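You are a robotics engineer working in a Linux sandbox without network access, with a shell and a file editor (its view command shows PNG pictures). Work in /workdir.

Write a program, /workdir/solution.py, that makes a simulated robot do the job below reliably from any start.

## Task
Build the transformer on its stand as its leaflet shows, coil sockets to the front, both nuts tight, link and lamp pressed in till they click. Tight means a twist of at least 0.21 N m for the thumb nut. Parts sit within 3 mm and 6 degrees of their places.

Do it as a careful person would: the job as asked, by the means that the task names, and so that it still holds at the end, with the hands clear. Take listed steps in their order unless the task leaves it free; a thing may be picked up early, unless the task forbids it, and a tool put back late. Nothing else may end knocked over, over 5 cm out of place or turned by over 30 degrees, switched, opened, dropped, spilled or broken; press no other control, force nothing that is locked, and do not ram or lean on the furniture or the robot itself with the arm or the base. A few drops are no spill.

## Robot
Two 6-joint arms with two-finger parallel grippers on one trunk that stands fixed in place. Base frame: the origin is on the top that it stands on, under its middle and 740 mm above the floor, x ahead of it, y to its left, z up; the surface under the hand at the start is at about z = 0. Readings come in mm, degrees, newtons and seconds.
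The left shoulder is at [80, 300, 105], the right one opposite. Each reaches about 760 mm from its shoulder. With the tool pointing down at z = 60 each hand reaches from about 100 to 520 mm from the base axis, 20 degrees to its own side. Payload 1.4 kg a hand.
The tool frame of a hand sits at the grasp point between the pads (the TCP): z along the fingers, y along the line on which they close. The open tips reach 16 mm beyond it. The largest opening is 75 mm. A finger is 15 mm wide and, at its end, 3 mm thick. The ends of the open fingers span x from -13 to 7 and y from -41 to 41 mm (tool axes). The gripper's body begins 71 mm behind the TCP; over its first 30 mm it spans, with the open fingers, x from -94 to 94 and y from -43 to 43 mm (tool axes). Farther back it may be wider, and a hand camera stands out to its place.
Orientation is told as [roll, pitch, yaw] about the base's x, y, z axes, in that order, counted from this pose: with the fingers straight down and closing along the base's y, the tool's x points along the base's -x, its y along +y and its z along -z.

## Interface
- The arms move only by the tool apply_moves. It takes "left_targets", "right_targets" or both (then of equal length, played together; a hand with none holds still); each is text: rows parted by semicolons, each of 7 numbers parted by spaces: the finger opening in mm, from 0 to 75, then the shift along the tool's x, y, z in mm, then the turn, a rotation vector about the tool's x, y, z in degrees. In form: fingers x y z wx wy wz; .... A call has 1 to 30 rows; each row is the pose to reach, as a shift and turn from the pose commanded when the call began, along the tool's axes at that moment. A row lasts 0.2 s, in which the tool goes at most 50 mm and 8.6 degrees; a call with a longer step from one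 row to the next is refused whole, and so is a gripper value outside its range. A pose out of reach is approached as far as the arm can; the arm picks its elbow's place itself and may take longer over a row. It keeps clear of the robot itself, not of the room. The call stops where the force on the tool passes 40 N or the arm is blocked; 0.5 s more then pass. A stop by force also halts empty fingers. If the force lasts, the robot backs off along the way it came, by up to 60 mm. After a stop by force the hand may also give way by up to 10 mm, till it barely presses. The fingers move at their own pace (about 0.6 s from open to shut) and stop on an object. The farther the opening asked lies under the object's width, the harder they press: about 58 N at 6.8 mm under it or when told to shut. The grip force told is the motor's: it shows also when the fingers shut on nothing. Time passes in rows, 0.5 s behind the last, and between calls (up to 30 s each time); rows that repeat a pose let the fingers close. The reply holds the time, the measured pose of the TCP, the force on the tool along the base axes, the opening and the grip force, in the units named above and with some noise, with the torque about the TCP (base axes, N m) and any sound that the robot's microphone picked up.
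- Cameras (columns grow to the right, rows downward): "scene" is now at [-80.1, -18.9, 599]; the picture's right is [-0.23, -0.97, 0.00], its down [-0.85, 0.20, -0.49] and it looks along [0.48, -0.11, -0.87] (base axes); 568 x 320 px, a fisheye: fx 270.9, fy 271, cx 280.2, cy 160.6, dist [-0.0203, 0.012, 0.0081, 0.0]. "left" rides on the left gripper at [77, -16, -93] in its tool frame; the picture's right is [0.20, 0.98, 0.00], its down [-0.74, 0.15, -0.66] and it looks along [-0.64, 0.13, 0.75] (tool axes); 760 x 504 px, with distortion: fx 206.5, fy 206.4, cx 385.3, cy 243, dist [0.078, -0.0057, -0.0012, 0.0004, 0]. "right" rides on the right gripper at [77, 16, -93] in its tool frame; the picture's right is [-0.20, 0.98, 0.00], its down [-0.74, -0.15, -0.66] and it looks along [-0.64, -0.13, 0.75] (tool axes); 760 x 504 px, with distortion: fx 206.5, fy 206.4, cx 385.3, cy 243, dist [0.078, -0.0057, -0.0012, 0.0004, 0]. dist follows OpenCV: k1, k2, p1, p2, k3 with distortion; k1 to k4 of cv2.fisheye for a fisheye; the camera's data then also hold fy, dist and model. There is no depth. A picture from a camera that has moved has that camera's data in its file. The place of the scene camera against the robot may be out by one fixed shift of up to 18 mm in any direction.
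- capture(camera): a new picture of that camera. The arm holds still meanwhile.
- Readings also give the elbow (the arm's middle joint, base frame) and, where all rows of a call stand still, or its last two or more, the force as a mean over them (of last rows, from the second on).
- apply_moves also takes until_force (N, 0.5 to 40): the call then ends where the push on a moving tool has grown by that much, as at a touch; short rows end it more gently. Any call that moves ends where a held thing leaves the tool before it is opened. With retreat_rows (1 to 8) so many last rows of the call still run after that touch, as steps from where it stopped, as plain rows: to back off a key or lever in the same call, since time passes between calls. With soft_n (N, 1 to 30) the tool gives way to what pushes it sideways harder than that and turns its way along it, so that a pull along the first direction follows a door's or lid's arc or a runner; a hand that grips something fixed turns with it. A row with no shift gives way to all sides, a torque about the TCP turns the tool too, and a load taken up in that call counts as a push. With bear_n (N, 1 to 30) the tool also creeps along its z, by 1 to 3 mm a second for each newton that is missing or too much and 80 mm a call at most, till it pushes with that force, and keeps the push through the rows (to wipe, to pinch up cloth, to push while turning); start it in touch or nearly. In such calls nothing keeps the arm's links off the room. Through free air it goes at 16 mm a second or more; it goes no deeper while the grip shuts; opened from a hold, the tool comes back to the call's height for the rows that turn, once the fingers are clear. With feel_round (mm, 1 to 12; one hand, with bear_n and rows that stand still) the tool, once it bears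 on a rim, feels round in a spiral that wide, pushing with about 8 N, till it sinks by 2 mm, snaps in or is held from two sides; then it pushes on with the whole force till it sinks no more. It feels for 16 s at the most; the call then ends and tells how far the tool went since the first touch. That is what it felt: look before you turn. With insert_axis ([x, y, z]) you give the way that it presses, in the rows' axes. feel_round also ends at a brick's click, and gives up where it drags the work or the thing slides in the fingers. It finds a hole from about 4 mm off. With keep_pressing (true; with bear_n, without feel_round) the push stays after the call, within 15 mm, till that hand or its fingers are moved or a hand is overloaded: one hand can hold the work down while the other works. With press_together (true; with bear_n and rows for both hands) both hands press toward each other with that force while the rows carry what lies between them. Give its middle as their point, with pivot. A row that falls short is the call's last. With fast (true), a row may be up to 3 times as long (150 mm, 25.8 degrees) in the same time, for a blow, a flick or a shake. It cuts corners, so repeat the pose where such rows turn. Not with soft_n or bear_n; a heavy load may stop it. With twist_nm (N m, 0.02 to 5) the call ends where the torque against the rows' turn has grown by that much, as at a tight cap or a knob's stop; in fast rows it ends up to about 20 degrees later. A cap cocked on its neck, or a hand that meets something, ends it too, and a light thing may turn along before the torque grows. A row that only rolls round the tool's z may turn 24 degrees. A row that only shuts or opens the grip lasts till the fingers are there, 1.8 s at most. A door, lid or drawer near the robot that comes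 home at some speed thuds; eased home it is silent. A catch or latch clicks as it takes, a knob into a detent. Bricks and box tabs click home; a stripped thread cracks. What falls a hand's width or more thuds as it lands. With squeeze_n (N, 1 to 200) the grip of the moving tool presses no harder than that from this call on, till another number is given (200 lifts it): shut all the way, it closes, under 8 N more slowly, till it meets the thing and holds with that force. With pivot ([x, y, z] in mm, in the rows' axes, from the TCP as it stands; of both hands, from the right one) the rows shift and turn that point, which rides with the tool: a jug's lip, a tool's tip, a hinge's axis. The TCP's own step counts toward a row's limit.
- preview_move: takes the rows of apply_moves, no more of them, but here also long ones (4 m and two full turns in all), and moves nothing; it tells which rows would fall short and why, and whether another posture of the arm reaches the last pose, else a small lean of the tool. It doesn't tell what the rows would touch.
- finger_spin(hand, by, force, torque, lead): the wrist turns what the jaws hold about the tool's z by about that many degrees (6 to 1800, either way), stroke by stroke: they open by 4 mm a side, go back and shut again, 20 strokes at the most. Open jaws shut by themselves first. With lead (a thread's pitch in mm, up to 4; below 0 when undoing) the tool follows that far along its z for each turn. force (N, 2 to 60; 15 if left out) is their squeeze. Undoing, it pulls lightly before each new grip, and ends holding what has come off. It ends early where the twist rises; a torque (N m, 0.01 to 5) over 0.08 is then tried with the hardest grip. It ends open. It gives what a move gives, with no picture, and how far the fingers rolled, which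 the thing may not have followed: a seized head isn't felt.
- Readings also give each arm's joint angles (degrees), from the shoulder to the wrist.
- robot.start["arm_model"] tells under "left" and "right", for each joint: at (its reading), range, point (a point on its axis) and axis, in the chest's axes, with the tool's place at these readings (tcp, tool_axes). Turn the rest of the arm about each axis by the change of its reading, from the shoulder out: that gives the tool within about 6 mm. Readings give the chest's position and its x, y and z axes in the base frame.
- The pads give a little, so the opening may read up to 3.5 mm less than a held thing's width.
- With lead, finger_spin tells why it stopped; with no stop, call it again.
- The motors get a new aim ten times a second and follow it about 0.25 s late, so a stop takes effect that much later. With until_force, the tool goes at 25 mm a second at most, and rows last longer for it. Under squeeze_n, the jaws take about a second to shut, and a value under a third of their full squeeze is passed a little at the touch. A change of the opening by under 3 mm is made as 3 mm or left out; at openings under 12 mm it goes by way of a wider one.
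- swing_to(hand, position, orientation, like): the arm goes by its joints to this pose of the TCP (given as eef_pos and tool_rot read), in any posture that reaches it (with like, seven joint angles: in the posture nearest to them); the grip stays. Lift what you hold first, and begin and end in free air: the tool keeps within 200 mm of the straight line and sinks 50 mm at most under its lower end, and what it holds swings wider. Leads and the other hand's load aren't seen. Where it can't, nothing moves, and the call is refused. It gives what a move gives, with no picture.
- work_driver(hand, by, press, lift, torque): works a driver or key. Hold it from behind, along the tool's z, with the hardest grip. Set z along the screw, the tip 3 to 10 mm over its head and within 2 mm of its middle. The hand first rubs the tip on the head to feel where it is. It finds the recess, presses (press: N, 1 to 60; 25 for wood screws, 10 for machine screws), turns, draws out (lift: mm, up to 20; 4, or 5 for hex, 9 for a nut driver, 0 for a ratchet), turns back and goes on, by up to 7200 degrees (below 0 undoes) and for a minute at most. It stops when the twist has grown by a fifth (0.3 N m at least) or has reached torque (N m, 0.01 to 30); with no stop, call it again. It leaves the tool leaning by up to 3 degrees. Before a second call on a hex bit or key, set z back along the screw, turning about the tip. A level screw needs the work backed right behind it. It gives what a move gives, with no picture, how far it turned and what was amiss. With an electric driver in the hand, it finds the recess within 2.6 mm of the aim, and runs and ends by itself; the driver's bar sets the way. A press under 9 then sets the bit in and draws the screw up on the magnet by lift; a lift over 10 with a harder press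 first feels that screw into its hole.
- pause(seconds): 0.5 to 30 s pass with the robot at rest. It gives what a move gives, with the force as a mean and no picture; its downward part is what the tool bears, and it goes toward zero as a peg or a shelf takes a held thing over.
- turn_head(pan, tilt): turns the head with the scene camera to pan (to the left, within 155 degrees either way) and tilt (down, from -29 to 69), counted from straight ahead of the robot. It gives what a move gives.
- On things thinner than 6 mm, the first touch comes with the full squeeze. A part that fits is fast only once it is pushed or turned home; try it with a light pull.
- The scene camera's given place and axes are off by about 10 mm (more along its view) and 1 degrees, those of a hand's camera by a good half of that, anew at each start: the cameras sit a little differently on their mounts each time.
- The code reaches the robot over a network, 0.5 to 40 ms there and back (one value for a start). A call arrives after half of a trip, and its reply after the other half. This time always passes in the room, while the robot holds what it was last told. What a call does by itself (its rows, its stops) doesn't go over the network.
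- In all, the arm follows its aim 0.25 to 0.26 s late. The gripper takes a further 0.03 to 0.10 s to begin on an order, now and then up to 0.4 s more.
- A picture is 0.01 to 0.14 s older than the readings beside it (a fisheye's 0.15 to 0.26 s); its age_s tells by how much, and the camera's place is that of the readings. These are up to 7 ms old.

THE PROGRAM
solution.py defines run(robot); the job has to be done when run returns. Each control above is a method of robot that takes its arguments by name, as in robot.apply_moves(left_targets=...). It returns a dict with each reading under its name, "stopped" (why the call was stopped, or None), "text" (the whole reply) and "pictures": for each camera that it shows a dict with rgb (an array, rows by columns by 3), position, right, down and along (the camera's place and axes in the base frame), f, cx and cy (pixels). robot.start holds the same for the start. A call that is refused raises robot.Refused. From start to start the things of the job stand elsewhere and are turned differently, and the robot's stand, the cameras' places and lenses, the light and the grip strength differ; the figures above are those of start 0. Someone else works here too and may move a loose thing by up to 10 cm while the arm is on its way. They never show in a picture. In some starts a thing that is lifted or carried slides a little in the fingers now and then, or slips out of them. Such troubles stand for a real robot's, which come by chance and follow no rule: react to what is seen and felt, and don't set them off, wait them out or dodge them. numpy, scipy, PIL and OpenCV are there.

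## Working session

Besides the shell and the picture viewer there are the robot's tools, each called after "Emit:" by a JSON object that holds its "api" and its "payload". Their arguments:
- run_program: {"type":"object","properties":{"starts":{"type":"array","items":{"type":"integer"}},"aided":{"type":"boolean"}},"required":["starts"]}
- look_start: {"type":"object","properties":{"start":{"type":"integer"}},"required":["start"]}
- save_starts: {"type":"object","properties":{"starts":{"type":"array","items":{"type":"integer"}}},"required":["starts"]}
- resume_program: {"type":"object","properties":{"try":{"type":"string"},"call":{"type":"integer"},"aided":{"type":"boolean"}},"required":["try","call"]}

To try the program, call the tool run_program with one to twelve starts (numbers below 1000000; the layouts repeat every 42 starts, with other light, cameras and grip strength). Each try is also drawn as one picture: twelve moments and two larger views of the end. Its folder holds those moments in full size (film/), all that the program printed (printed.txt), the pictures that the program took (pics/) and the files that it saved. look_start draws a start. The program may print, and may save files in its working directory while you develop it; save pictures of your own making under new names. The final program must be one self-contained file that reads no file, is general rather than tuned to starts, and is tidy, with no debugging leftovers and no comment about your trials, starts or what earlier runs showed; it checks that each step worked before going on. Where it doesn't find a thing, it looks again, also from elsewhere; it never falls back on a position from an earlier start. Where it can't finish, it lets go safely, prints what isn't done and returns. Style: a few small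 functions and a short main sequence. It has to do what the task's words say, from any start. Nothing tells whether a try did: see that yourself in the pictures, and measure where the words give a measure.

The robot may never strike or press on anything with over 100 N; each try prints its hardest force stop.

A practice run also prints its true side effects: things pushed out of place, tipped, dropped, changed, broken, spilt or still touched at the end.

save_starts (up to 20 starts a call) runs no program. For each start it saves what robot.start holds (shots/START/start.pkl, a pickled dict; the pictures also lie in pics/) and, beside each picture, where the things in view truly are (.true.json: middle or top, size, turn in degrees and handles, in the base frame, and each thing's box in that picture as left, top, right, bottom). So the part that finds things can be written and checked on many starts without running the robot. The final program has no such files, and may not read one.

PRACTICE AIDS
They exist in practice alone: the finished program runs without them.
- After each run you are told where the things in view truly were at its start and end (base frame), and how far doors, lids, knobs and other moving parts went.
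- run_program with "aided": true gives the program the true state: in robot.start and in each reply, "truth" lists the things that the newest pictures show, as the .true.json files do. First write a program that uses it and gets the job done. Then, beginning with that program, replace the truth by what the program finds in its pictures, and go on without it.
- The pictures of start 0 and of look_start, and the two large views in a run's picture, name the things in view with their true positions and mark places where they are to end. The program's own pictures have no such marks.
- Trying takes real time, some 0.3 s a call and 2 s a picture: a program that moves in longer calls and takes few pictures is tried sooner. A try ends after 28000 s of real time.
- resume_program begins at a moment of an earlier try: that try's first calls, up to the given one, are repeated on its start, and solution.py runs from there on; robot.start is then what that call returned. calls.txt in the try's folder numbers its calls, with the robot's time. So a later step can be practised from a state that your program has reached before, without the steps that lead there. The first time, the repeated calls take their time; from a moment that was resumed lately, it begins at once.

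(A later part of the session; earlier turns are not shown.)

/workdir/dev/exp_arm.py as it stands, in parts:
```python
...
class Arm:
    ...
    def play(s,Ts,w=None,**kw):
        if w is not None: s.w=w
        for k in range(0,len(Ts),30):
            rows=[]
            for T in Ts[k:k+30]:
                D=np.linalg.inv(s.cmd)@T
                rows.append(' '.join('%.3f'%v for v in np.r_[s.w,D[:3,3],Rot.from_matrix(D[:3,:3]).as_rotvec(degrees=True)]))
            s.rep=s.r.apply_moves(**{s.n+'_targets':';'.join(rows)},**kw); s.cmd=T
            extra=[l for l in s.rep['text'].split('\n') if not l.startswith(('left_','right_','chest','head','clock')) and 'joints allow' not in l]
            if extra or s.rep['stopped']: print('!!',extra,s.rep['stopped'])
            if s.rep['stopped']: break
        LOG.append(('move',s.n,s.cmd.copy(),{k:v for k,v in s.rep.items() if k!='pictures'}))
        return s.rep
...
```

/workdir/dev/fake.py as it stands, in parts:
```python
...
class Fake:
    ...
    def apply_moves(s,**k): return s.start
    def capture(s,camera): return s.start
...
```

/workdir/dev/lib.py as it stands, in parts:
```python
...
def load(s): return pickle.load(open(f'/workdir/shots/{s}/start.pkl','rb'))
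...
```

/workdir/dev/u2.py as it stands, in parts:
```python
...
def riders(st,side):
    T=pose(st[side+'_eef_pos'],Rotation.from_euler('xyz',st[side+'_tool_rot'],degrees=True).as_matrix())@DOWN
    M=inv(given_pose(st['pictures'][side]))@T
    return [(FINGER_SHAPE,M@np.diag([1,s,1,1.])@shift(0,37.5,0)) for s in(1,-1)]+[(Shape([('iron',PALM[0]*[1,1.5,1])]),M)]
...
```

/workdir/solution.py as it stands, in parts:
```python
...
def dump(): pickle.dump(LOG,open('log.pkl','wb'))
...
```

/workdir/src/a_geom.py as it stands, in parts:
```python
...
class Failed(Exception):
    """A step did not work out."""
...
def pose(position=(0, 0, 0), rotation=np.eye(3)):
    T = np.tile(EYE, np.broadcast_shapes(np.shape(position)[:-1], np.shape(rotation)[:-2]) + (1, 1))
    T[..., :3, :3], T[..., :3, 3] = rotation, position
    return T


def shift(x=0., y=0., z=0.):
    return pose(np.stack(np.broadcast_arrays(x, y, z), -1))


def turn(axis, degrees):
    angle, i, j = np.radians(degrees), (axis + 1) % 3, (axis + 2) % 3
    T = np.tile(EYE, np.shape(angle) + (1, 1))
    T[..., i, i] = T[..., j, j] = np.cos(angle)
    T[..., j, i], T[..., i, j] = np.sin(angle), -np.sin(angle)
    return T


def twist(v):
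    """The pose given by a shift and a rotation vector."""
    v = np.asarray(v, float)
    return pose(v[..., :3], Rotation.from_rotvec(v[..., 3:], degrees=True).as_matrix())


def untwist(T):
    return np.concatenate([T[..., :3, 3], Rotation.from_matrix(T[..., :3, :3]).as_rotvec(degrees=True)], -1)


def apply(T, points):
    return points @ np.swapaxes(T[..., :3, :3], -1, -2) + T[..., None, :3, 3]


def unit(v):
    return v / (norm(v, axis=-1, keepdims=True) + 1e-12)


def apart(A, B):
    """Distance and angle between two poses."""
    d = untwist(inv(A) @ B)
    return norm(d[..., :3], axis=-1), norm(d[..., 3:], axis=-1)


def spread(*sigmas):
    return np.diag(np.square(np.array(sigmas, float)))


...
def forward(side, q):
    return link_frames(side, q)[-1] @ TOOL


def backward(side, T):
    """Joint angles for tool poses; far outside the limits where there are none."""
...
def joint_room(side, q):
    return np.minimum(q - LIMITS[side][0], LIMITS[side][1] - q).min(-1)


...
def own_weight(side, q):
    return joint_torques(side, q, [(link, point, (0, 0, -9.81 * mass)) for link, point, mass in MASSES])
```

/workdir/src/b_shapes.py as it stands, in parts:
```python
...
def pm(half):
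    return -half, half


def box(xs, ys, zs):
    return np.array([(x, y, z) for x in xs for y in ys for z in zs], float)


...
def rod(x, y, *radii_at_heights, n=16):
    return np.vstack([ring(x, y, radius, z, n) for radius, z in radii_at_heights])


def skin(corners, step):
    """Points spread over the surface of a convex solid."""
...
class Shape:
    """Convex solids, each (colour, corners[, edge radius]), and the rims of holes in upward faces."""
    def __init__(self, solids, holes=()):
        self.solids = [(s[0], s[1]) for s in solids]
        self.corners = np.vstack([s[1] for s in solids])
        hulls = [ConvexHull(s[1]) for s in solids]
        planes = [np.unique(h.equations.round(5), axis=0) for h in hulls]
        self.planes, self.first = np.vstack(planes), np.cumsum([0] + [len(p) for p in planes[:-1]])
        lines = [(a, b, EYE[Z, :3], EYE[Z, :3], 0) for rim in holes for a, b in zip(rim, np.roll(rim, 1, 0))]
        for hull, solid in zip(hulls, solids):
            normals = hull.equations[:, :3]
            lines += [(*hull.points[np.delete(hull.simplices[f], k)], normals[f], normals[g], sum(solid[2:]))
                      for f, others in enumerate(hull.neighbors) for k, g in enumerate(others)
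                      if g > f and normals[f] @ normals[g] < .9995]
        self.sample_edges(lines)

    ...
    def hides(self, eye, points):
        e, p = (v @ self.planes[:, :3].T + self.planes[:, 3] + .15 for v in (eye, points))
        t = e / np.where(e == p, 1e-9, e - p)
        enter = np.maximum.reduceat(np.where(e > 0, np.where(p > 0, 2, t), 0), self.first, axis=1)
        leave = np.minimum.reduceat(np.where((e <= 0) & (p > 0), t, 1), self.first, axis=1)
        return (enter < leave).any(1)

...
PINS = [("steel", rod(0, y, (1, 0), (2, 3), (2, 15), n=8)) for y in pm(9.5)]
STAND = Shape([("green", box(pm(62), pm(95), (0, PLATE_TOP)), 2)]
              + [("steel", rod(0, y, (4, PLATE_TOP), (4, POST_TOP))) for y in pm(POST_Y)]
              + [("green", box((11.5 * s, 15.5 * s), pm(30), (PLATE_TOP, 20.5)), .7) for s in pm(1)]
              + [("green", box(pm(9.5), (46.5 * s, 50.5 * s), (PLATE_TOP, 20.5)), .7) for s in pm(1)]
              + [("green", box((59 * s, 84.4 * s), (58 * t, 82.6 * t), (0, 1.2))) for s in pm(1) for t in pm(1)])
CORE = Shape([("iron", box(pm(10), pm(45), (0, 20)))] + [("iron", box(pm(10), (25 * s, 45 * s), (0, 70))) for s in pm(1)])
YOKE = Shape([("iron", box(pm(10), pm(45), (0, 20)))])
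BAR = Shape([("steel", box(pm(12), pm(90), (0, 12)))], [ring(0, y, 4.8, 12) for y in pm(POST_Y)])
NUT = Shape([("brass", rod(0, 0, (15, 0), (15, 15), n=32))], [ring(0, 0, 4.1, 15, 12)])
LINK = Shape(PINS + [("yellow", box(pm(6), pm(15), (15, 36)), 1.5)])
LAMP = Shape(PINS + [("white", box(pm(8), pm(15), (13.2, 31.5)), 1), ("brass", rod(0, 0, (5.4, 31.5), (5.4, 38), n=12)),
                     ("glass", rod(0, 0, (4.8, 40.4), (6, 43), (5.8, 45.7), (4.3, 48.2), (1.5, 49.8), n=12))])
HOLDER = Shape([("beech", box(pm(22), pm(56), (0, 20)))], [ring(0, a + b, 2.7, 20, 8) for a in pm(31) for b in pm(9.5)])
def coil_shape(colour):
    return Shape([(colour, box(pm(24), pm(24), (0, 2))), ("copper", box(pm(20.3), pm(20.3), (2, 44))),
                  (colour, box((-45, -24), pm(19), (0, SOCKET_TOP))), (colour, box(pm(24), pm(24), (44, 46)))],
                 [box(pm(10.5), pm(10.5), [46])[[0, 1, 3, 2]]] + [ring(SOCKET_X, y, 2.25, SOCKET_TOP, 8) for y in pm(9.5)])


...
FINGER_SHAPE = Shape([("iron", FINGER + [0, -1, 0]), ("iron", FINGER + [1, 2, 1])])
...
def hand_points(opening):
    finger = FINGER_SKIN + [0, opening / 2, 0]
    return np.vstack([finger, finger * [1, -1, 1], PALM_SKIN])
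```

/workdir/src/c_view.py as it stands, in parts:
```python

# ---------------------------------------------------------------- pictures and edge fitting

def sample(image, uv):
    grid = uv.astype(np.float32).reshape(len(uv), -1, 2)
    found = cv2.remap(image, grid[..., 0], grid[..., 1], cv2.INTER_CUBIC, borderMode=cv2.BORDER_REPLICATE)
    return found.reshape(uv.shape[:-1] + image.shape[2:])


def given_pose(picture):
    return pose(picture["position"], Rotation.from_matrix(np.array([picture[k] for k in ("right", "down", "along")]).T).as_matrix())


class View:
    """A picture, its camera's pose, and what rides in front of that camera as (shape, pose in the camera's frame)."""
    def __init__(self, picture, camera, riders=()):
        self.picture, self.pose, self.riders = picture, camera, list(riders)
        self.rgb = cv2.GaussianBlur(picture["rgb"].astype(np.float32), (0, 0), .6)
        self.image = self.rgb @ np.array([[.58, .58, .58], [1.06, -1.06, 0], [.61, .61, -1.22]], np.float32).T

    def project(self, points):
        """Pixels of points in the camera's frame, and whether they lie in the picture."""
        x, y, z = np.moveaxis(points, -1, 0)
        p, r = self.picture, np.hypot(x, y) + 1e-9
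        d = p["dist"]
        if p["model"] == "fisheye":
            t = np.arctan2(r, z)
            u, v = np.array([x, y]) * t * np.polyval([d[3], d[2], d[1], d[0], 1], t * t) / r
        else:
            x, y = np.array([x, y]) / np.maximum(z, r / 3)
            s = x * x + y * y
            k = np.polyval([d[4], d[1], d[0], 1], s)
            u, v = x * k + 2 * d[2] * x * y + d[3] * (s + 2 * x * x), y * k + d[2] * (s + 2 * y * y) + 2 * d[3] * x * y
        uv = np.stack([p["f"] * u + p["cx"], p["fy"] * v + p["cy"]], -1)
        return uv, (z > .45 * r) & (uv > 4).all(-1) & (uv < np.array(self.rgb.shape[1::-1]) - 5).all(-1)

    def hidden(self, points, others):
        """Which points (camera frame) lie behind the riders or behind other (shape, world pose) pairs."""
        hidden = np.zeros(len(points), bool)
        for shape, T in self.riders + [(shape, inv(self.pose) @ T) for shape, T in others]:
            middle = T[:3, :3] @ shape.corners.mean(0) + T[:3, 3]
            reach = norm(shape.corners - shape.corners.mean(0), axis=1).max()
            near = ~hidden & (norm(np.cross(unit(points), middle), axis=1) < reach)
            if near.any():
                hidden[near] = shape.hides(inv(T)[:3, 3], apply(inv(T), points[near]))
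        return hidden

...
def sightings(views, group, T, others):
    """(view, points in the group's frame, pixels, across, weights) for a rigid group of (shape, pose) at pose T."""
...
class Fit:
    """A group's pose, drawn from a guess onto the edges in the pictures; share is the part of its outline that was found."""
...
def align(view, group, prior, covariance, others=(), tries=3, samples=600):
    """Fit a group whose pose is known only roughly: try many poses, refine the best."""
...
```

```bash
cd /workdir/src
python - <<'E'
import pickle,numpy as np
np.set_printoptions(precision=2,suppress=True)
c=pickle.load(open('/workdir/dev/cal24.pkl','rb'))
for k,v in c.items(): print(k); print(v[0])
E
sed -i 's/^LINK = Shape(PINS + \[\(.*\)\])$/LINK = Shape([\1] + PINS)/' b_shapes.py
python - <<'E'
s=open('/workdir/src/b_shapes.py').read()
s=s.replace('LAMP = Shape(PINS + [("white", box(pm(8), pm(15), (13.2, 31.5)), 1), ("brass", rod(0, 0, (5.4, 31.5), (5.4, 38), n=12)),\n                     ("glass", rod(0, 0, (4.8, 40.4), (6, 43), (5.8, 45.7), (4.3, 48.2), (1.5, 49.8), n=12))])',
'LAMP = Shape([("white", box(pm(8), pm(15), (13.2, 31.5)), 1), ("brass", rod(0, 0, (5.4, 31.5), (5.4, 38), n=12)),\n              ("white", rod(0, 0, (4.8, 40.4), (6, 43), (5.8, 45.7), (4.3, 48.2), (1.5, 49.8), n=12))] + PINS)')
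s=s.replace('''        hulls = [ConvexHull(s[1]) for s in solids]
''','''        self.middle = (self.corners.min(0) + self.corners.max(0)) / 2
        self.reach = norm(self.corners - self.middle, axis=1).max()
        self.colours = list(dict.fromkeys(s[0] for s in solids))
        self.skins = [skin(s[1], max(3, self.reach / 12)) for s in solids]
        hulls = [ConvexHull(s[1]) for s in solids]
''')
open('/workdir/src/b_shapes.py','w').write(s)
s=open('/workdir/src/c_view.py').read()
s=s.replace('''            middle = T[:3, :3] @ shape.corners.mean(0) + T[:3, 3]
            reach = norm(shape.corners - shape.corners.mean(0), axis=1).max()
            near = ~hidden & (norm(np.cross(unit(points), middle), axis=1) < reach)
''','''            near = ~hidden & (norm(np.cross(unit(points), apply(T, shape.middle[None])), axis=1) < shape.reach)
''')
s=s.replace('''        self.picture, self.pose, self.riders = picture, camera, list(riders)
''','''        self.picture, self.pose, self.riders, self.table = picture, camera, list(riders), None
''')
s=s.replace('''    def project(self, points):''','''        self.open = np.ones(self.rgb.shape[:2], np.float32)
        for shape, T in self.riders:
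            for points in shape.skins:
                uv, seen = self.project(apply(T, points))
                if seen.any():
                    cv2.fillConvexPoly(self.open, cv2.convexHull(uv.clip(-2000, 2000).astype(np.int32)), 0)
        self.open = cv2.erode(self.open, np.ones((7, 7)))

    def project(self, points):''').replace('''np.float32).T

        self.open''','''np.float32).T
        self.open''')
s=s.replace('''    def hidden(self, points, others):''','''    def shows(self, points):
        """Pixels of points in the camera's frame, and whether they lie in the picture and beside the riders."""
        uv, seen = self.project(points)
        seen[seen] = self.open[tuple(uv[seen].astype(int).T[::-1])] > 0
        return uv, seen

    def hidden(self, points, others):''')
open('/workdir/src/c_view.py','w').write(s)
E
cat > d_find.py <<'E'


# ---------------------------------------------------------------- finding things by colour and outline

# Mean and spread of brightness, red against green and blue against green: logarithms, relative to the bench top.
COLOURS = {"bench": (-.1, 0, 0, .22, .025, .035), "side bench": (0, -.11, .21, .2, .022, .03),
           "iron": (-.95, -.04, .07, .3, .05, .09), "green": (-.7, -.22, .11, .25, .04, .05),
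           "steel": (0, -.06, .135, .22, .025, .035), "white": (.2, -.065, .14, .25, .028, .04),
           "red": (-.9, 1.05, 0, .3, .25, .17), "blue": (-.75, -.42, .72, .3, .17, .2),
           "copper": (-1.05, .65, -.55, .25, .13, .2), "brass": (-.6, .15, -.62, .25, .05, .17),
           "yellow": (-.37, .17, -1.25, .22, .05, .3), "beech": (-.25, .155, -.18, .25, .04, .06)}
UPRIGHT, UPSIDE_DOWN = [shift()], [turn(Y, 180)]
ON_FACE, ON_END = [turn(Y, 90), turn(Y, -90)], [turn(X, 90), turn(X, -90)]


def bench_colour(view):
    """The colour of the bench top, the commonest brownish one in front of the robot."""
    grid = np.mgrid[120:480:6, -300:300:6, :1].reshape(3, -1).T
    uv, seen = view.shows(apply(inv(view.pose), grid))
    r, g, b = sample(view.rgb, uv[seen]).T
    brown = (r > 1.25 * b) & (r > 1.03 * g) & (r < 1.35 * g)
    return np.median([r[brown], g[brown], b[brown]], 1)


def colour_misfits(view, uv):
    logs = np.log((sample(view.rgb, uv).clip(0) + 8) / (view.table + 8))
    features = np.stack([logs.mean(-1), logs[..., 0] - logs[..., 1], logs[..., 2] - logs[..., 1]], -1).astype(np.float32)
    return {name: 3 * np.log1p((((features - c[:3]) / c[3:]) ** 2).sum(-1) / 3) + np.log(np.prod(c[3:]))
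            for name, c in ((name, np.float32(c)) for name, c in COLOURS.items())}


def colour_scores(view, uv, colours):
    """From -1 to 1: how much the pixels look like each of the colours."""
    misfit = colour_misfits(view, uv)
    ground, best = np.minimum(misfit["bench"], misfit["side bench"]), np.min(list(misfit.values()), 0)
    return np.stack([np.minimum((ground - misfit[c]) / 1.5, 1.5 - (misfit[c] - best) / 2).clip(-1, 1) for c in colours], -1)


def likeness(views, shape, T, others):
    """How well the colours in the pictures agree with a shape at pose T, and the share of it in sight."""
    scores, total = [np.zeros(0)], 1e-9
    points, colour = np.vstack(shape.skins), np.concatenate([[shape.colours.index(c)] * len(p) for (c, _), p in zip(shape.solids, shape.skins)])
    for view in views:
        M = inv(view.pose) @ T
        front = ~shape.hides(inv(M)[:3, 3], points)
        inner = apply(M, points[front] - .8 * unit(points[front] - shape.middle))
        uv, seen = view.shows(inner)
        seen[seen] = ~view.hidden(inner[seen], others)
        total += front.sum()
        if seen.any():
            scores.append(colour_scores(view, uv[seen], shape.colours)[np.arange(seen.sum()), colour[front][seen]])
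    scores = np.concatenate(scores)
    return scores.sum() / (len(scores) + 1e-9), len(scores) / total


class Chart:
    """A level grid over the bench on which pictures and shapes are projected."""

    def __init__(self, centre, half, step, height):
        n = np.int32(np.broadcast_to(half, 2) / step)
        self.origin, self.step, self.height = centre[:2] - n * step, step, height
        self.points = np.moveaxis(np.mgrid[:2 * n[0] + 1, :2 * n[1] + 1, :1][..., 0], 0, -1) * step + np.r_[self.origin, height]

    def draw(self, image, eye, corners, value):
        sight = corners - eye
        cast = eye + sight * ((eye[Z] - self.height) / np.maximum(-sight[:, Z], 5))[:, None]
        cv2.fillConvexPoly(image, cv2.convexHull(np.int32((cast[:, 1::-1] - self.origin[::-1]) / self.step * 8)), value, shift=3)

    def scores(self, view, colours, others):
        """Colour scores, zero where the view is blocked or known things account for it."""
        uv, seen = view.shows(apply(inv(view.pose), self.points))
        scores = colour_scores(view, uv, colours) * seen[..., None]
        for shape, T in others:
            mask = np.zeros(seen.shape, np.uint8)
            for _, corners in shape.solids:
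                self.draw(mask, view.pose[:3, 3], apply(T, corners), 1)
            mask = cv2.dilate(mask, np.ones((3, 3))) > 0
            if mask.any():
                theirs = colour_scores(view, uv[mask], shape.colours).max(-1, keepdims=True)
                scores[mask] = (scores[mask] - theirs.clip(0)).clip(0) * (theirs < 0)
                seen &= ~mask | (scores.max(-1) > 0)
        return scores.astype(np.float32), seen

    def stencil(self, eye, shape, T):
        """One layer for each of the shape's colours, with a negative border."""
        labels = np.zeros(self.points.shape[:2], np.uint8)
        for colour, corners in sorted(shape.solids, key=lambda s: -norm(apply(T, s[1]).mean(0) - eye)):
            self.draw(labels, eye, apply(T, corners), shape.colours.index(colour) + 1)
        layers = np.float32(labels[..., None] == np.arange(1, len(shape.colours) + 1))
        return np.dstack([layers, -np.float32((cv2.dilate(labels, np.ones((5, 5))) > 0) & (labels == 0))])


def resting(shape, rest, floor=0.):
    """The shape in that attitude, centred over the origin and standing on the floor."""
    corners = apply(rest, shape.corners)
    return shift(*-(corners.min(0) + corners.max(0))[:2] / 2, floor - corners[:, Z].min()) @ rest


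def blobs(views, shape, rest, others, centre, half, count):
    """The likeliest places of a shape, by colour alone."""
    chart = Chart(centre, half, 4, apply(rest, shape.solids[0][1])[:, Z].mean())
    total, weight = 0, 1e-7
    for view in views:
        scores, seen = chart.scores(view, shape.colours[:2] if "copper" in shape.colours else shape.colours[:1], others)
        near = seen / ((chart.points - view.pose[:3, 3]) ** 2).sum(-1)
        total, weight = total + near * scores.max(-1), weight + near
    solid = np.float32(total / weight > .15)
    sigma = min(shape.reach, 70) / 2.5 / chart.step
    heat = cv2.GaussianBlur(solid, (0, 0), sigma) - .7 * cv2.GaussianBlur(solid, (0, 0), 2 * sigma)
    peaks = np.argwhere((heat >= cv2.dilate(heat, np.ones((7, 7)))) & (heat > .02))
    return [chart.points[i, j] for i, j in sorted(peaks, key=lambda p: -heat[tuple(p)])[:count]]


def best_views(views, point, others, count=3):
    around = point + box(pm(15), pm(15), (0, 10))

    def worth(view):
        local = apply(inv(view.pose), around)
        return (view.shows(local)[1] & ~view.hidden(local, others)).mean() / norm(local[0])
    return [view for view in sorted(views, key=worth, reverse=True)[:count] if worth(view) > 0]


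def match(views, shape, rest, others, spot, yaws):
    """The best poses of a resting shape near a spot, by the colours under its stencil."""
    step, slack = max(1.5, shape.reach / 30), 12
    half = 1.5 * shape.reach + 5 * step
    inner, outer = Chart(spot, half, step, spot[Z]), Chart(spot, half + slack * step, step, spot[Z])
    poses = shift(*spot[:2]) @ turn(Z, yaws) @ rest
    total = 0
    for view in views:
        scores = outer.scores(view, shape.colours, others)[0]
        scores = np.dstack([scores, scores[..., 0].clip(0)])
        total += np.array([cv2.matchTemplate(scores, inner.stencil(view.pose[:3, 3], shape, T), cv2.TM_CCORR) for T in poses])
    best, found = total.max((1, 2)), []
    for k in np.argsort(-best):
        if best[k] > max(0, .75 * best.max()) and all(abs((yaws[k] - yaws[j] + 180) % 360 - 180) > 40 for j, _ in found):
            cell = np.array(np.unravel_index(total[k].argmax(), total[k].shape))
            found.append((k, shift(*outer.origin - inner.origin + cell * step) @ poses[k]))
    return [T for _, T in found[:4]]


def level_spread(T, slide, spin, rise=1., lean=.7):
    """Covariance, in its own frame, of a thing that may slide and spin on a level top."""
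    R = np.kron(np.eye(2), T[:3, :3])
    return R.T @ spread(slide, slide, rise, lean, lean, spin) @ R


def search(views, shape, rests, others, centre, half, yaws=np.arange(0, 360, 6), count=4, rise=1., lean=.7):
    """(rating, pose) of the best match of a shape in the area."""
    best = 0., None
    for rest in rests:
        for spot in blobs(views, shape, rest, others, centre, half, count):
            near = best_views(views, spot, others)
            for guess in match(near, shape, rest, others, spot, yaws) if near else []:
                fit = Fit(near, [(shape, EYE)], guess, guess, level_spread(guess, 8, 10, rise, lean), others, (8, 5, 3, 2, 2))
                agreement, in_sight = likeness(near, shape, fit.pose, others)
                best = max(best, (fit.share * agreement * min(1, in_sight / .4), fit.pose), key=lambda b: b[0])
    return best
E
cat > e_terrain.py <<'E'


# ---------------------------------------------------------------- obstacles

class Terrain:
    """Height maps of the obstacles, grown by a few margins."""
    ORIGIN, SIZE = np.array([-250, -850]), (1050, 1700)
    MARGINS, PENALTIES = ((1.5, .8), (4, 1.2), (9, 6), (18, 15)), (1000, 30, 8, 2)

    def __init__(self, ground, things):
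        top = ground.copy()
        for shape, T in things:
            for _, corners in shape.solids:
                layer, corners = np.zeros_like(top), apply(T, corners)
                outline = cv2.convexHull(np.int32((corners[:, 1::-1] - self.ORIGIN[::-1]) * 8))
                top = np.maximum(top, cv2.fillConvexPoly(layer, outline, float(corners[:, Z].max()), shift=3))
        self.top, self.grown = top, []
        for wide, high in self.MARGINS:
            grown = cv2.dilate(top, cv2.getStructuringElement(cv2.MORPH_ELLIPSE, (int(2 * wide) | 1,) * 2))
            self.grown.append((grown + np.where(grown > 2, high, 1)).ravel())

    def penalty(self, points):
        """For each set of points, the sum of the penalties of the margins that it breaks."""
        i, j = (np.int32(points[..., k] - self.ORIGIN[k] + .5).clip(0, self.SIZE[k] - 1) for k in (X, Y))
        cells = i * self.SIZE[1] + j
        return sum(cost * (points[..., Z] < grown[cells]).any(-1) for grown, cost in zip(self.grown, self.PENALTIES))


def robot_ground():
    """Heights of the robot's own mast and arm bases."""
    ground = np.zeros(Terrain.SIZE, np.float32)
    for (x, y), radius, height in (((35, 0), 48, 20), ((20, 0), 40, 600), ((60, 300), 55, 170), ((60, -300), 55, 170)):
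        cv2.circle(ground, (int(y - Terrain.ORIGIN[1]), int(x - Terrain.ORIGIN[0])), radius, height, -1)
    return ground
E
cat > f_arm.py <<'E'


# ---------------------------------------------------------------- an arm and its camera

class Calibration:
    """Where the hand truly is for given joint readings, learned from pictures of the stand.

    Its numbers: the base's displacement (6), joint offsets (6), the camera's displacement on its mount (6), sag (6).
    """
    MEAN = np.r_[np.zeros(18), 0, .05, .05, .5, .5, 0]
    SIGMA = np.r_[12, 12, 5, .8, .8, 1.5, .7, 1, 1, 2.5, 2.5, 2.5, 4, 4, 4, .5, .5, .5, .001, .05, .1, .25, .25, .001]
    NOISE = spread(.3, .3, .3, .08, .08, .08)

    def __init__(self, side, mount):
        self.side, self.given_mount, self.sightings = side, mount, []
        self.numbers, self.covariance = self.MEAN, spread(*self.SIGMA)

    def base(self, numbers):
        return pose(SHOULDER[self.side]) @ twist(numbers[:6]) @ pose(-SHOULDER[self.side])

    def bend(self, q, numbers):
        return numbers[6:12] + numbers[18:] * own_weight(self.side, q)

    def mount(self):
        return self.given_mount @ twist(self.numbers[12:18])

    def tool(self, q, numbers=None):
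        numbers = self.numbers if numbers is None else numbers
        return self.base(numbers) @ forward(self.side, q + self.bend(q, numbers))

    def camera(self, q, numbers):
        return self.tool(q, numbers) @ self.given_mount @ twist(numbers[12:18])

    def joints(self, T):
        q = backward(self.side, inv(self.base(self.numbers)) @ T)
        return q - self.bend(q - self.bend(q, self.numbers), self.numbers)

    def doubt(self, q):
        """Covariance of the camera's pose."""
        back = inv(self.camera(q, self.numbers))
        J = np.stack([untwist(back @ self.camera(q, self.numbers + step)) / .01 for step in .01 * np.eye(24)], -1)
        return J @ self.covariance @ np.swapaxes(J, -1, -2) + self.NOISE

    def learn(self, q, camera, information):
        weight = np.linalg.cholesky(inv(inv(information + 1e-4 * np.eye(6)) + self.NOISE)).T
        self.sightings.append((q, inv(camera), weight))
        qs, backs, weights = (np.array(column) for column in zip(*self.sightings))

        def misses(numbers):
            miss = (weights @ untwist(backs @ self.camera(qs, numbers))[..., None]).ravel()
            return np.r_[miss / (1 + (miss / 3) ** 2) ** .25, (numbers - self.MEAN) / self.SIGMA]
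        solved = least_squares(misses, self.numbers, x_scale=self.SIGMA, max_nfev=12)
        self.numbers, self.covariance = solved.x, inv(solved.jac.T @ solved.jac)


FRICTION_LAG = np.array([.28, .45, .5, .3, .3, .4])
GEAR_PLAY = np.array([.14, 0, 0, 0, 0, 0])
OPEN = 75.
PALM_SHAPE = Shape([("iron", box((-100, 12), pm(62), (-100, -60)))])


class Arm:
    """Moves by joint angles. The joints trail their command, so it leads them by their friction and by a learned sag."""

    def __init__(self, robot, side):
        self.robot, self.side = robot, side
        self.way, self.sag, self.fix = np.zeros(6), np.zeros(6), EYE
        self.opening, self.held, self.grip = OPEN, None, None
        self.read(robot.start)
        self.command = forward(side, self.q)
        self.model = Calibration(side, inv(self.command) @ given_pose(robot.start["pictures"][side]))

    def read(self, reply):
        rotation = Rotation.from_euler("xyz", reply[self.side + "_tool_rot"], degrees=True).as_matrix()
        self.q = backward(self.side, pose(reply[self.side + "_eef_pos"], rotation) @ DOWN) - GEAR_PLAY * self.way
        self.width, self.reply = reply[self.side + "_width"], reply

    def tool(self):
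        return self.fix @ self.model.tool(self.q)

    def joints(self, T):
        return self.model.joints(inv(self.fix) @ T)

    def play(self, path, free=True, **options):
        """Run through joint angles, a row each. Returns why it ended early, or None."""
        last, stop = self.q, None
        for part in np.array_split(path, -(-len(path) // 30)):
            rows, ways = [], []
            for q in part:
                self.way, last = np.where(abs(q - last) > .004, np.sign(q - last), self.way), q
                rows.append(q + self.sag + (FRICTION_LAG + GEAR_PLAY) * self.way)
                ways.append(self.way)
            aims = forward(self.side, np.array(rows))
            text = ";".join(" ".join(f"{v:.3f}" for v in (self.opening, *row)) for row in untwist(inv(self.command) @ aims))
            self.read(self.robot.apply_moves(**{self.side + "_targets": text}, **options))
            self.command = aims[-1]
            stop = self.reply["stopped"] or ("out of reach" if "as far as the arm can" in self.reply["text"] else None)
            if stop:
                self.way = ways[norm(part - self.q, axis=1).argmin()]
                self.command = forward(self.side, self.q + self.sag + (FRICTION_LAG + GEAR_PLAY) * self.way)
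                return stop
        if free:
            self.sag = self.sag + last - self.q
        return stop

    def paced(self, corners, speed=30.):
        """Rows along straight lines in joint space, which start and end gently."""
        fine = np.vstack([np.linspace(a, b, 20, endpoint=False) for a, b in zip([self.q] + list(corners), corners)] + [corners[-1]])
        tools = forward(self.side, fine)
        far, turned = apart(tools[:-1], tools[1:])
        length = np.r_[0, np.cumsum(np.maximum(far / speed, np.maximum(turned, abs(np.diff(fine, axis=0)).max(1)) / 6) + 1e-9)]
        n = int(length[-1]) + 3
        steps = np.minimum(np.minimum(np.arange(1, n + 1), np.arange(n, 0, -1)), 2.5)
        at = np.cumsum(steps) / steps.sum() * length[-1]
        return np.stack([np.interp(at, length, column) for column in fine.T], 1)

    def look(self, landmarks, others):
        """Take a picture and tell from the landmarks in it where the camera is."""
        picture = self.robot.capture(camera=self.side)["pictures"][self.side]
        expected = self.fix @ self.model.camera(self.q, self.model.numbers)
        view = View(picture, expected, self.riders())
        doubt = self.model.doubt(self.q) * (6 if self.held else 1.5)
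        wide = doubt[3:, 3:].trace() > 2
        group = [(shape, inv(expected) @ T) for shape, T in landmarks]
        fit = align(view, group, expected, doubt, others, *((8, 3000) if wide else (2, 400)))
        view.located = fit.share > .35 and fit.support > 50
        if view.located:
            view.pose = expected @ inv(fit.pose) @ expected
            if not self.held:
                self.model.learn(self.q, view.pose, fit.information)
            self.fix = view.pose @ inv(self.model.camera(self.q, self.model.numbers))
        return view

    def riders(self):
        hand = inv(self.model.mount())
        riders = [(FINGER_SHAPE, hand @ np.diag([1, s, 1, 1]) @ shift(y=self.width / 2)) for s in pm(1)] + [(PALM_SHAPE, hand)]
        return riders + ([(self.held.shape, hand @ inv(self.grip))] if self.held else [])

    def body(self):
        points = hand_points(max(self.opening, self.width))
        return np.vstack([points, apply(inv(self.grip), np.vstack(self.held.shape.skins))]) if self.held else points

    def route(self, goal, terrain):
        """The corners of a clear way to the goal: straight if it can be, else over raised postures."""
        body, routes = self.body()[::2], [[goal]]
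        for _ in range(80):
            lift = RNG.normal([0, -1, 0, 0, 0, 0], [.2, .3, .5, .5, .1, .1], (2, 6)) * RNG.uniform(0, 35, (2, 1))
            ends = np.linspace(self.q, goal, 101)[[RNG.integers(30), -1 - RNG.integers(30)]]
            routes.append(list(np.clip(ends + lift, *LIMITS[self.side] * .93 + [[1], [0]])) + [goal])
        best = np.inf, None
        for length, corners in sorted(((abs(np.diff([self.q] + r, axis=0)).max(1).sum(), r) for r in routes), key=lambda r: r[0]):
            if length / 8 < best[0]:
                penalty = terrain.penalty(apply(self.fix @ self.model.tool(self.paced(corners, 9.)), body))
                best = min(best, (length / 8 + penalty.sum(), corners), key=lambda b: b[0])
        return best[1] if best[0] < 1000 else None

    def travel(self, goal, terrain):
        corners = self.route(goal, terrain)
        stop = self.play(np.vstack([self.paced(corners), goal])) if corners else "no clear way"
        if stop:
            raise Failed(f"the {self.side} arm did not get there: {stop}")
E
cat > g_cell.py <<'E'


# ---------------------------------------------------------------- the things of the job

class Thing:
    def __init__(self, name, shape, rests):
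        self.name, self.shape, self.rests = name, shape, rests
        self.pose, self.seated = None, False


def parts_list():
    return [Thing("holder", HOLDER, UPRIGHT), Thing("red coil", coil_shape("red"), UPRIGHT), Thing("blue coil", coil_shape("blue"), UPRIGHT),
            Thing("core", CORE, UPRIGHT), Thing("yoke", YOKE, UPRIGHT), Thing("clamp bar", BAR, UPRIGHT), Thing("link", LINK, ON_FACE[:1]),
            Thing("first nut", NUT, UPRIGHT), Thing("second nut", NUT, UPRIGHT), Thing("lamp", LAMP, ON_FACE[:1])]


class Cell:
    """What is known about the bench, and the two arms that work on it."""

    def __init__(self, robot):
        self.robot, self.things = robot, parts_list()
        self.arms = {side: Arm(robot, side) for side in ("right", "left")}
        self.ground, self.bench, self.views = robot_ground(), {}, []
        self.stand = self.find_stand()
        x = np.arange(Terrain.SIZE[0]) + Terrain.ORIGIN[0]
        self.ground = np.maximum(self.ground, np.float32((x - self.stand[X, 3] - 185) * 2.8).clip(0, 280)[:, None])

    def find_stand(self):
        picture = self.robot.start["pictures"]["scene"]
        for pan in (-15, -45, 20, None):
            view = View(picture, given_pose(picture))
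            view.table = bench_colour(view)
            rating, T = search([view], STAND, UPRIGHT, [], np.array([330, 0]), (200, 500), np.arange(-45, 46, 5), 2, 8)
            if rating > .2:
                return shift(*T[:2, 3]) @ turn(Z, untwist(T)[5])
            if pan is not None:
                self.robot.turn_head(pan=pan, tilt=58)
                picture = self.robot.capture(camera="scene")["pictures"]["scene"]
        raise Failed("the stand is nowhere in sight")

    def known(self, *left_out):
        held = [arm.held for arm in self.arms.values()]
        return [(t.shape, t.pose) for t in self.things if t.pose is not None and t not in left_out and t not in held]

    def terrain(self, *left_out, floor=0):
        return Terrain(np.maximum(self.ground, floor), [(STAND, self.stand)] + self.known(*left_out))

    def look(self, arm):
        view = arm.look([(STAND, self.stand)], self.known())
        if arm.side not in self.bench:
            self.bench[arm.side] = bench_colour(view)
        view.table = self.bench[arm.side]
        return view

    def viewpoints(self, arm, target, terrain):
        """Many raised postures that face the target, with their cameras' poses."""
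        bearing = np.degrees(np.arctan2(*(target - SHOULDER[arm.side])[1::-1]))
        q = RNG.uniform([bearing - 50, -45, 35, -40, -30, -105], [bearing + 50, 45, 120, 10, 30, 105], (3000, 6))
        q[:, 3] += 180 - q[:, 1] - q[:, 2]
        tools = arm.model.tool(q)
        keep = np.flatnonzero((joint_room(arm.side, q) > 6) & (tools[:, Z, 3] > 110) & (tools[:, Z, 3] < 240) & (tools[:, X, 3] > 130))[:500]
        keep = keep[terrain.penalty(apply(tools[keep] - np.outer(EYE[Z], EYE[3]) * 15, hand_points(OPEN)[::4])) == 0]
        return q[keep], tools[keep] @ arm.model.mount()

    def survey(self, arm, count):
        """Look at the stand and the bench round it from postures that also teach the most about the arm."""
        terrain = self.terrain(floor=75)
        q, cameras = self.viewpoints(arm, self.stand[:3, 3], terrain)
        lens = View(self.robot.start["pictures"][arm.side], EYE, arm.riders())
        cells = Chart(self.stand[:3, 3] - [40, 0, 0], (240, 360), 30, 0).points.reshape(-1, 3)
        stand, bench = (sight_of(lens, cameras, points) for points in (apply(self.stand, STAND.points[::20]), cells))
        unseen, views = np.ones(len(cells)), []
        for _ in range(count):
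            lesson = np.linalg.slogdet(arm.model.doubt(q) / Calibration.NOISE.diagonal())[1] if views else 10
            gain = (lesson + 4) * stand.mean(1) + 40 * (bench * unseen).mean(1) * bool(views) - abs(q - arm.q).max(1) / 60
            best = gain.argmax()
            arm.travel(q[best], terrain)
            view = self.look(arm)
            unseen, stand[best] = unseen * (1 - .8 * bench[best]), 0
            views += [(arm.q, view)] if view.located else []
        if len(views) < 3:
            raise Failed(f"the {arm.side} hand's camera does not find the stand")
        for at, view in views:
            view.pose = arm.model.camera(at, arm.model.numbers)
            self.views.append(view)

    def park(self, arm):
        out = 1 if arm.side == "left" else -1
        arm.travel(np.array([50. * out, -25, 50, 75, 0, 0]), self.terrain(floor=75))


def sight_of(lens, cameras, points):
    """How well each camera pose would show each point, from 0 to 1."""
    local = apply(inv(cameras), points)
    return lens.shows(local)[1] * np.minimum(1, 260 / norm(local, axis=-1)) ** 2
E
cd ../dev; cat > u5.py <<'E'
from lib import *
ST=pickle.load(open('stands.pkl','rb'))
class R: pass
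for s in range(42):
    r=R(); r.start=load(s); t=time.time()
    view = View(r.start['pictures']['scene'], given_pose(r.start['pictures']['scene'])); view.table=bench_colour(view)
    rating,T=search([view], STAND, UPRIGHT, [], np.array([330, 0]), (200, 500), np.arange(-45, 46, 5), 2, 8)
    print(s,round(rating,2),untwist(inv(ST[s])@T)[[0,1,2,5]].round(0),round(time.time()-t,1),end=' | ')
print(forward('right',np.array([-50., -25, 50, 75, 0, 0])))
E
python u5.py
```

```text
right
[[-0.23  0.38  0.13 -1.93 -1.54  1.41]
 [-0.77 -4.06 -7.06 -0.33  0.4   0.43]
 [-0.    0.05 -0.07  0.4   0.43  0.12]
 [-0.15 -0.02  0.02  0.01 -0.06 -0.01]
 [-0.   -0.    0.    0.   -0.    0.  ]
 [-8.55 -2.06  1.24 -0.12 -0.76 -0.23]]
left
[[ 0.18  0.36 -0.07  1.74  0.52 -3.47]
 [ 0.69  0.4  -3.62 -0.59  0.14 -0.07]
 [-0.    0.03 -0.08  0.69  0.81 -0.01]
 [-0.12 -0.01  0.02 -0.04 -0.02 -0.05]
 [ 0.    0.   -0.    0.    0.    0.  ]
 [ 4.48  3.22 -1.93 -0.09 -0.66  0.18]]
0 0.39 [-16.  -2.  -5.   1.] 0.3 | 1 0.4 [ 37. -18.   4.  -1.] 0.2 | 2 0.37 [ -3. -17.  -4.   0.] 0.3 | 3 0.47 [24.  9.  5.  0.] 0.3 | 4 0.41 [ 10. -14.  14.  -1.] 0.2 | 5 0.34 [47. 13.  6. -0.] 0.3 | 6 0.41 [-14.   7.  -8.  -1.] 0.2 | 7 0.37 [ -1. -14.  -5.   0.] 0.3 | 8 0.38 [ 3.  3. -6.  0.] 0.3 | 9 0.45 [10. 11. 15. -0.] 0.3 | 10 0.43 [-8. -3.  1. -0.] 0.3 | 11 0.37 [ 7. -2. 22.  0.] 0.3 | 12 0.33 [-15.  15. -12.  -1.] 0.3 | 13 0.33 [ 8. -6. 10. -1.] 0.2 | 14 0.4 [-0. 17.  7.  1.] 0.3 | 15 0.36 [-6. -6. -2.  1.] 0.2 | 16 0.42 [13.  3. 10.  1.] 0.2 | 17 0.39 [-3. 22.  7.  0.] 0.2 | 18 0.4 [11.  5.  1. -0.] 0.3 | 19 0.4 [  6. -11.   6.   0.] 0.3 | 20 0.4 [26.  9. 12. -0.] 0.3 | 21 0.4 [ 9. 12. 16. -0.] 0.2 | 22 0.41 [-12.   4.  12.   0.] 0.3 | 23 0.4 [23. 20. 14.  0.] 0.2 | 24 0.46 [11.  2.  8. -1.] 0.2 | 25 0.4 [ 7. -2. 12.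 -0.] 0.2 | 26 0.4 [-1. 20. -0. -0.] 0.2 | 27 0.35 [ 0.  8. -7. -0.] 0.3 | 28 0.42 [ -4.   0. -11.   1.] 0.2 | 29 0.41 [-6. 14. 20.  0.] 0.3 | 30 0.41 [  8. -22.  -1.  -0.] 0.2 | 31 0.43 [ 17. -15.   0.  -0.] 0.2 | 32 0.4 [ 24. -17.   7.  -1.] 0.2 | 33 0.39 [ 10. -17.  -5.   0.] 0.2 | 34 0.43 [ -5. -12.  10.   1.] 0.2 | 35 0.43 [-11.   1. -14.   1.] 0.2 | 36 0.47 [ 10. -16.  11.  -0.] 0.2 | 37 0.39 [-4. 14. 11. -0.] 0.2 | 38 0.41 [-11.   2.  12.  -0.] 0.3 | 39 0.42 [-26. -12.   7.  -0.] 0.3 | 40 0.41 [-9.  6.  7.  0.] 0.3 | 41 0.42 [ -2. -14.   7.  -1.] 0.3 | [[  -0.11    0.77    0.63  179.94]
 [   0.13    0.64   -0.75 -442.94]
 [  -0.98    0.     -0.17  506.61]
 [   0.      0.      0.      1.  ]]
```

```bash
cd /workdir/src
python - <<'E'
s=open('f_arm.py').read()
a=s.index('    def look(self, landmarks, others):'); b=s.index('    def riders(self):')
s=s[:a]+'''    def camera(self):
        return self.tool() @ self.model.mount()

    def capture(self):
        return View(self.robot.capture(camera=self.side)["pictures"][self.side], self.camera(), self.riders())

    def locate(self, view, stand, others):
        """Tell from the stand in a new picture where the camera is. Returns whether that worked."""
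        view.pose = expected = self.camera()
        doubt = self.model.doubt(self.q) * (6 if self.held else 1.5)
        effort = (8, 3000) if doubt[3:, 3:].trace() > 2 else (2, 400)
        fit = align(view, [(STAND, inv(expected) @ stand)], expected, doubt, others, *effort)
        view.fit = fit
        if fit.share < .35 or fit.support < 50:
            return False
        view.pose = expected @ inv(fit.pose) @ expected
        if not self.held:
            self.model.learn(self.q, view.pose, fit.information)
        self.fix = view.pose @ inv(self.model.camera(self.q, self.model.numbers))
        return True

'''+s[b:]
s=s.replace('SIGMA = np.r_[12, 12, 5, .8, .8, 1.5, .7, 1, 1,','SIGMA = np.r_[20, 20, 5, .8, .8, 1.5, .6, .6, .6,')
s=s.replace('''            self.read(self.robot.apply_moves(**{self.side + "_targets": text}, **options))
''','''            self.read(self.robot.apply_moves(**{self.side + "_targets": text}, **options))
            note("move", self, part[-1], rows[-1], options)
''')
open('f_arm.py','w').write(s)
s=open('g_cell.py').read()
a=s.index('    def look(self, arm):'); b=s.index('    def viewpoints(')
s=s[:a]+'''    def look(self, arm):
        view = arm.capture()
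        view.table = self.bench.setdefault(arm.side, bench_colour(view) if arm.side not in self.bench else None)
        if not arm.model.sightings:
            rating, T = search([view], STAND, UPRIGHT, [], self.stand[:3, 3], 130, np.arange(-45, 46, 5), 2, 12, 4)
            arm.fix = self.stand @ inv(T) @ arm.fix if rating > .15 else arm.fix
        view.located = arm.locate(view, self.stand, self.known())
        note("look", arm, view)
        return view

'''+s[b:]
s=s.replace("np.array([50. * out, -25, 50, 75, 0, 0])","np.array([60. * out, -10, 85, 78, 0, 0])")
open('g_cell.py','w').write(s)
E
cat > z_dev.py <<'E'


# ---- development only
import pickle, time
np.set_printoptions(precision=2, suppress=True, linewidth=170)
LOG = []
def note(kind, *a):
    if kind == "move":
        arm, want, cmd, options = a
        LOG.append((kind, arm.side, want, cmd, arm.q, arm.sag, arm.way, arm.tool(), options, {k: v for k, v in arm.reply.items() if k != "pictures"}))
    elif kind == "look":
        arm, view = a
        LOG.append((kind, arm.side, view.picture, view.pose, view.table, arm.q, arm.width, arm.model.mount(), view.located, view.fit.share, view.fit.support,
                    (arm.held.name, arm.grip) if arm.held else None))
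    else:
        LOG.append((kind,) + a)
        print(kind, *a)
E
cat > ../dev/x_survey.py <<'E'
def run(robot):
    try:
        cell = Cell(robot); R, L = cell.arms['right'], cell.arms['left']
        for arm, n in ((R, 8), (L, 7)):
            t = time.process_time(); cell.survey(arm, n); cell.park(arm)
            print(arm.side, [round(l[9], 2) for l in LOG if l[0] == 'look' and l[1] == arm.side], arm.model.numbers.round(1), round(time.process_time() - t))
        LOG.append(('end', cell.stand, {s: (a.model.numbers, a.model.covariance, a.model.sightings, a.model.given_mount) for s, a in cell.arms.items()}, [v.pose for v in cell.views]))
    finally:
        pickle.dump(LOG, open('log.pkl', 'wb'))
E
cat > ../dev/mk.sh <<'E'
#!/bin/bash
cat /workdir/src/[a-z]_*.py "$@" > /workdir/solution.py && python -m py_compile /workdir/solution.py
E
chmod +x ../dev/mk.sh; cd ../dev; ./mk.sh x_survey.py; cat > fake.py <<'E'
import sys,pickle
exec(compile(open('/workdir/solution.py').read(),'/workdir/solution.py','exec'))
class Fake:
    def __init__(s,n): s.start=pickle.load(open(f'/workdir/shots/{n}/start.pkl','rb')); s.start['text']=''; s.start['stopped']=None
    def apply_moves(s,**k): print(len(list(k.values())[0].split(';')),end=' '); return s.start
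    def capture(s,camera): return s.start
    def pause(s,**k): return s.start
run(Fake(int(sys.argv[1])))
E
time python fake.py 0; rm -f log.pkl; python -c "
from lib import *
print(forward('right',np.array([-60., -10, 85, 78, 0, 0]))[:3,3])"
```

```text
22 16 27 30 28 23 23 16 15 right [np.float64(0.56), np.float64(0.56), np.float64(0.56), np.float64(0.56), np.float64(0.56), np.float64(0.55), np.float64(0.55), np.float64(0.55)] [-13.1   3.8  -0.3   0.   -0.1  -0.1  -0.   -0.1  -0.   -0.9  -0.7   0.7   0.   -0.6  -0.2  -0.    0.    0.   -0.    0.    0.    0.5   0.5  -0. ] 3
22 16 19 19 28 20 19 [ 192.58 -529.64  252.27]
Traceback (most recent call last):
  File "/workdir/dev/fake.py", line 8, in <module>
    run(Fake(int(sys.argv[1])))
    ~~~^^^^^^^^^^^^^^^^^^^^^^^^
  File "/workdir/solution.py", line 857, in run
    t = time.process_time(); cell.survey(arm, n); cell.park(arm)
                             ~~~~~~~~~~~^^^^^^^^
  File "/workdir/solution.py", line 822, in survey
    raise Failed(f"the {arm.side} hand's camera does not find the stand")
Failed: the left hand's camera does not find the stand

real	0m5.525s
user	0m5.471s
sys	0m0.321s
```

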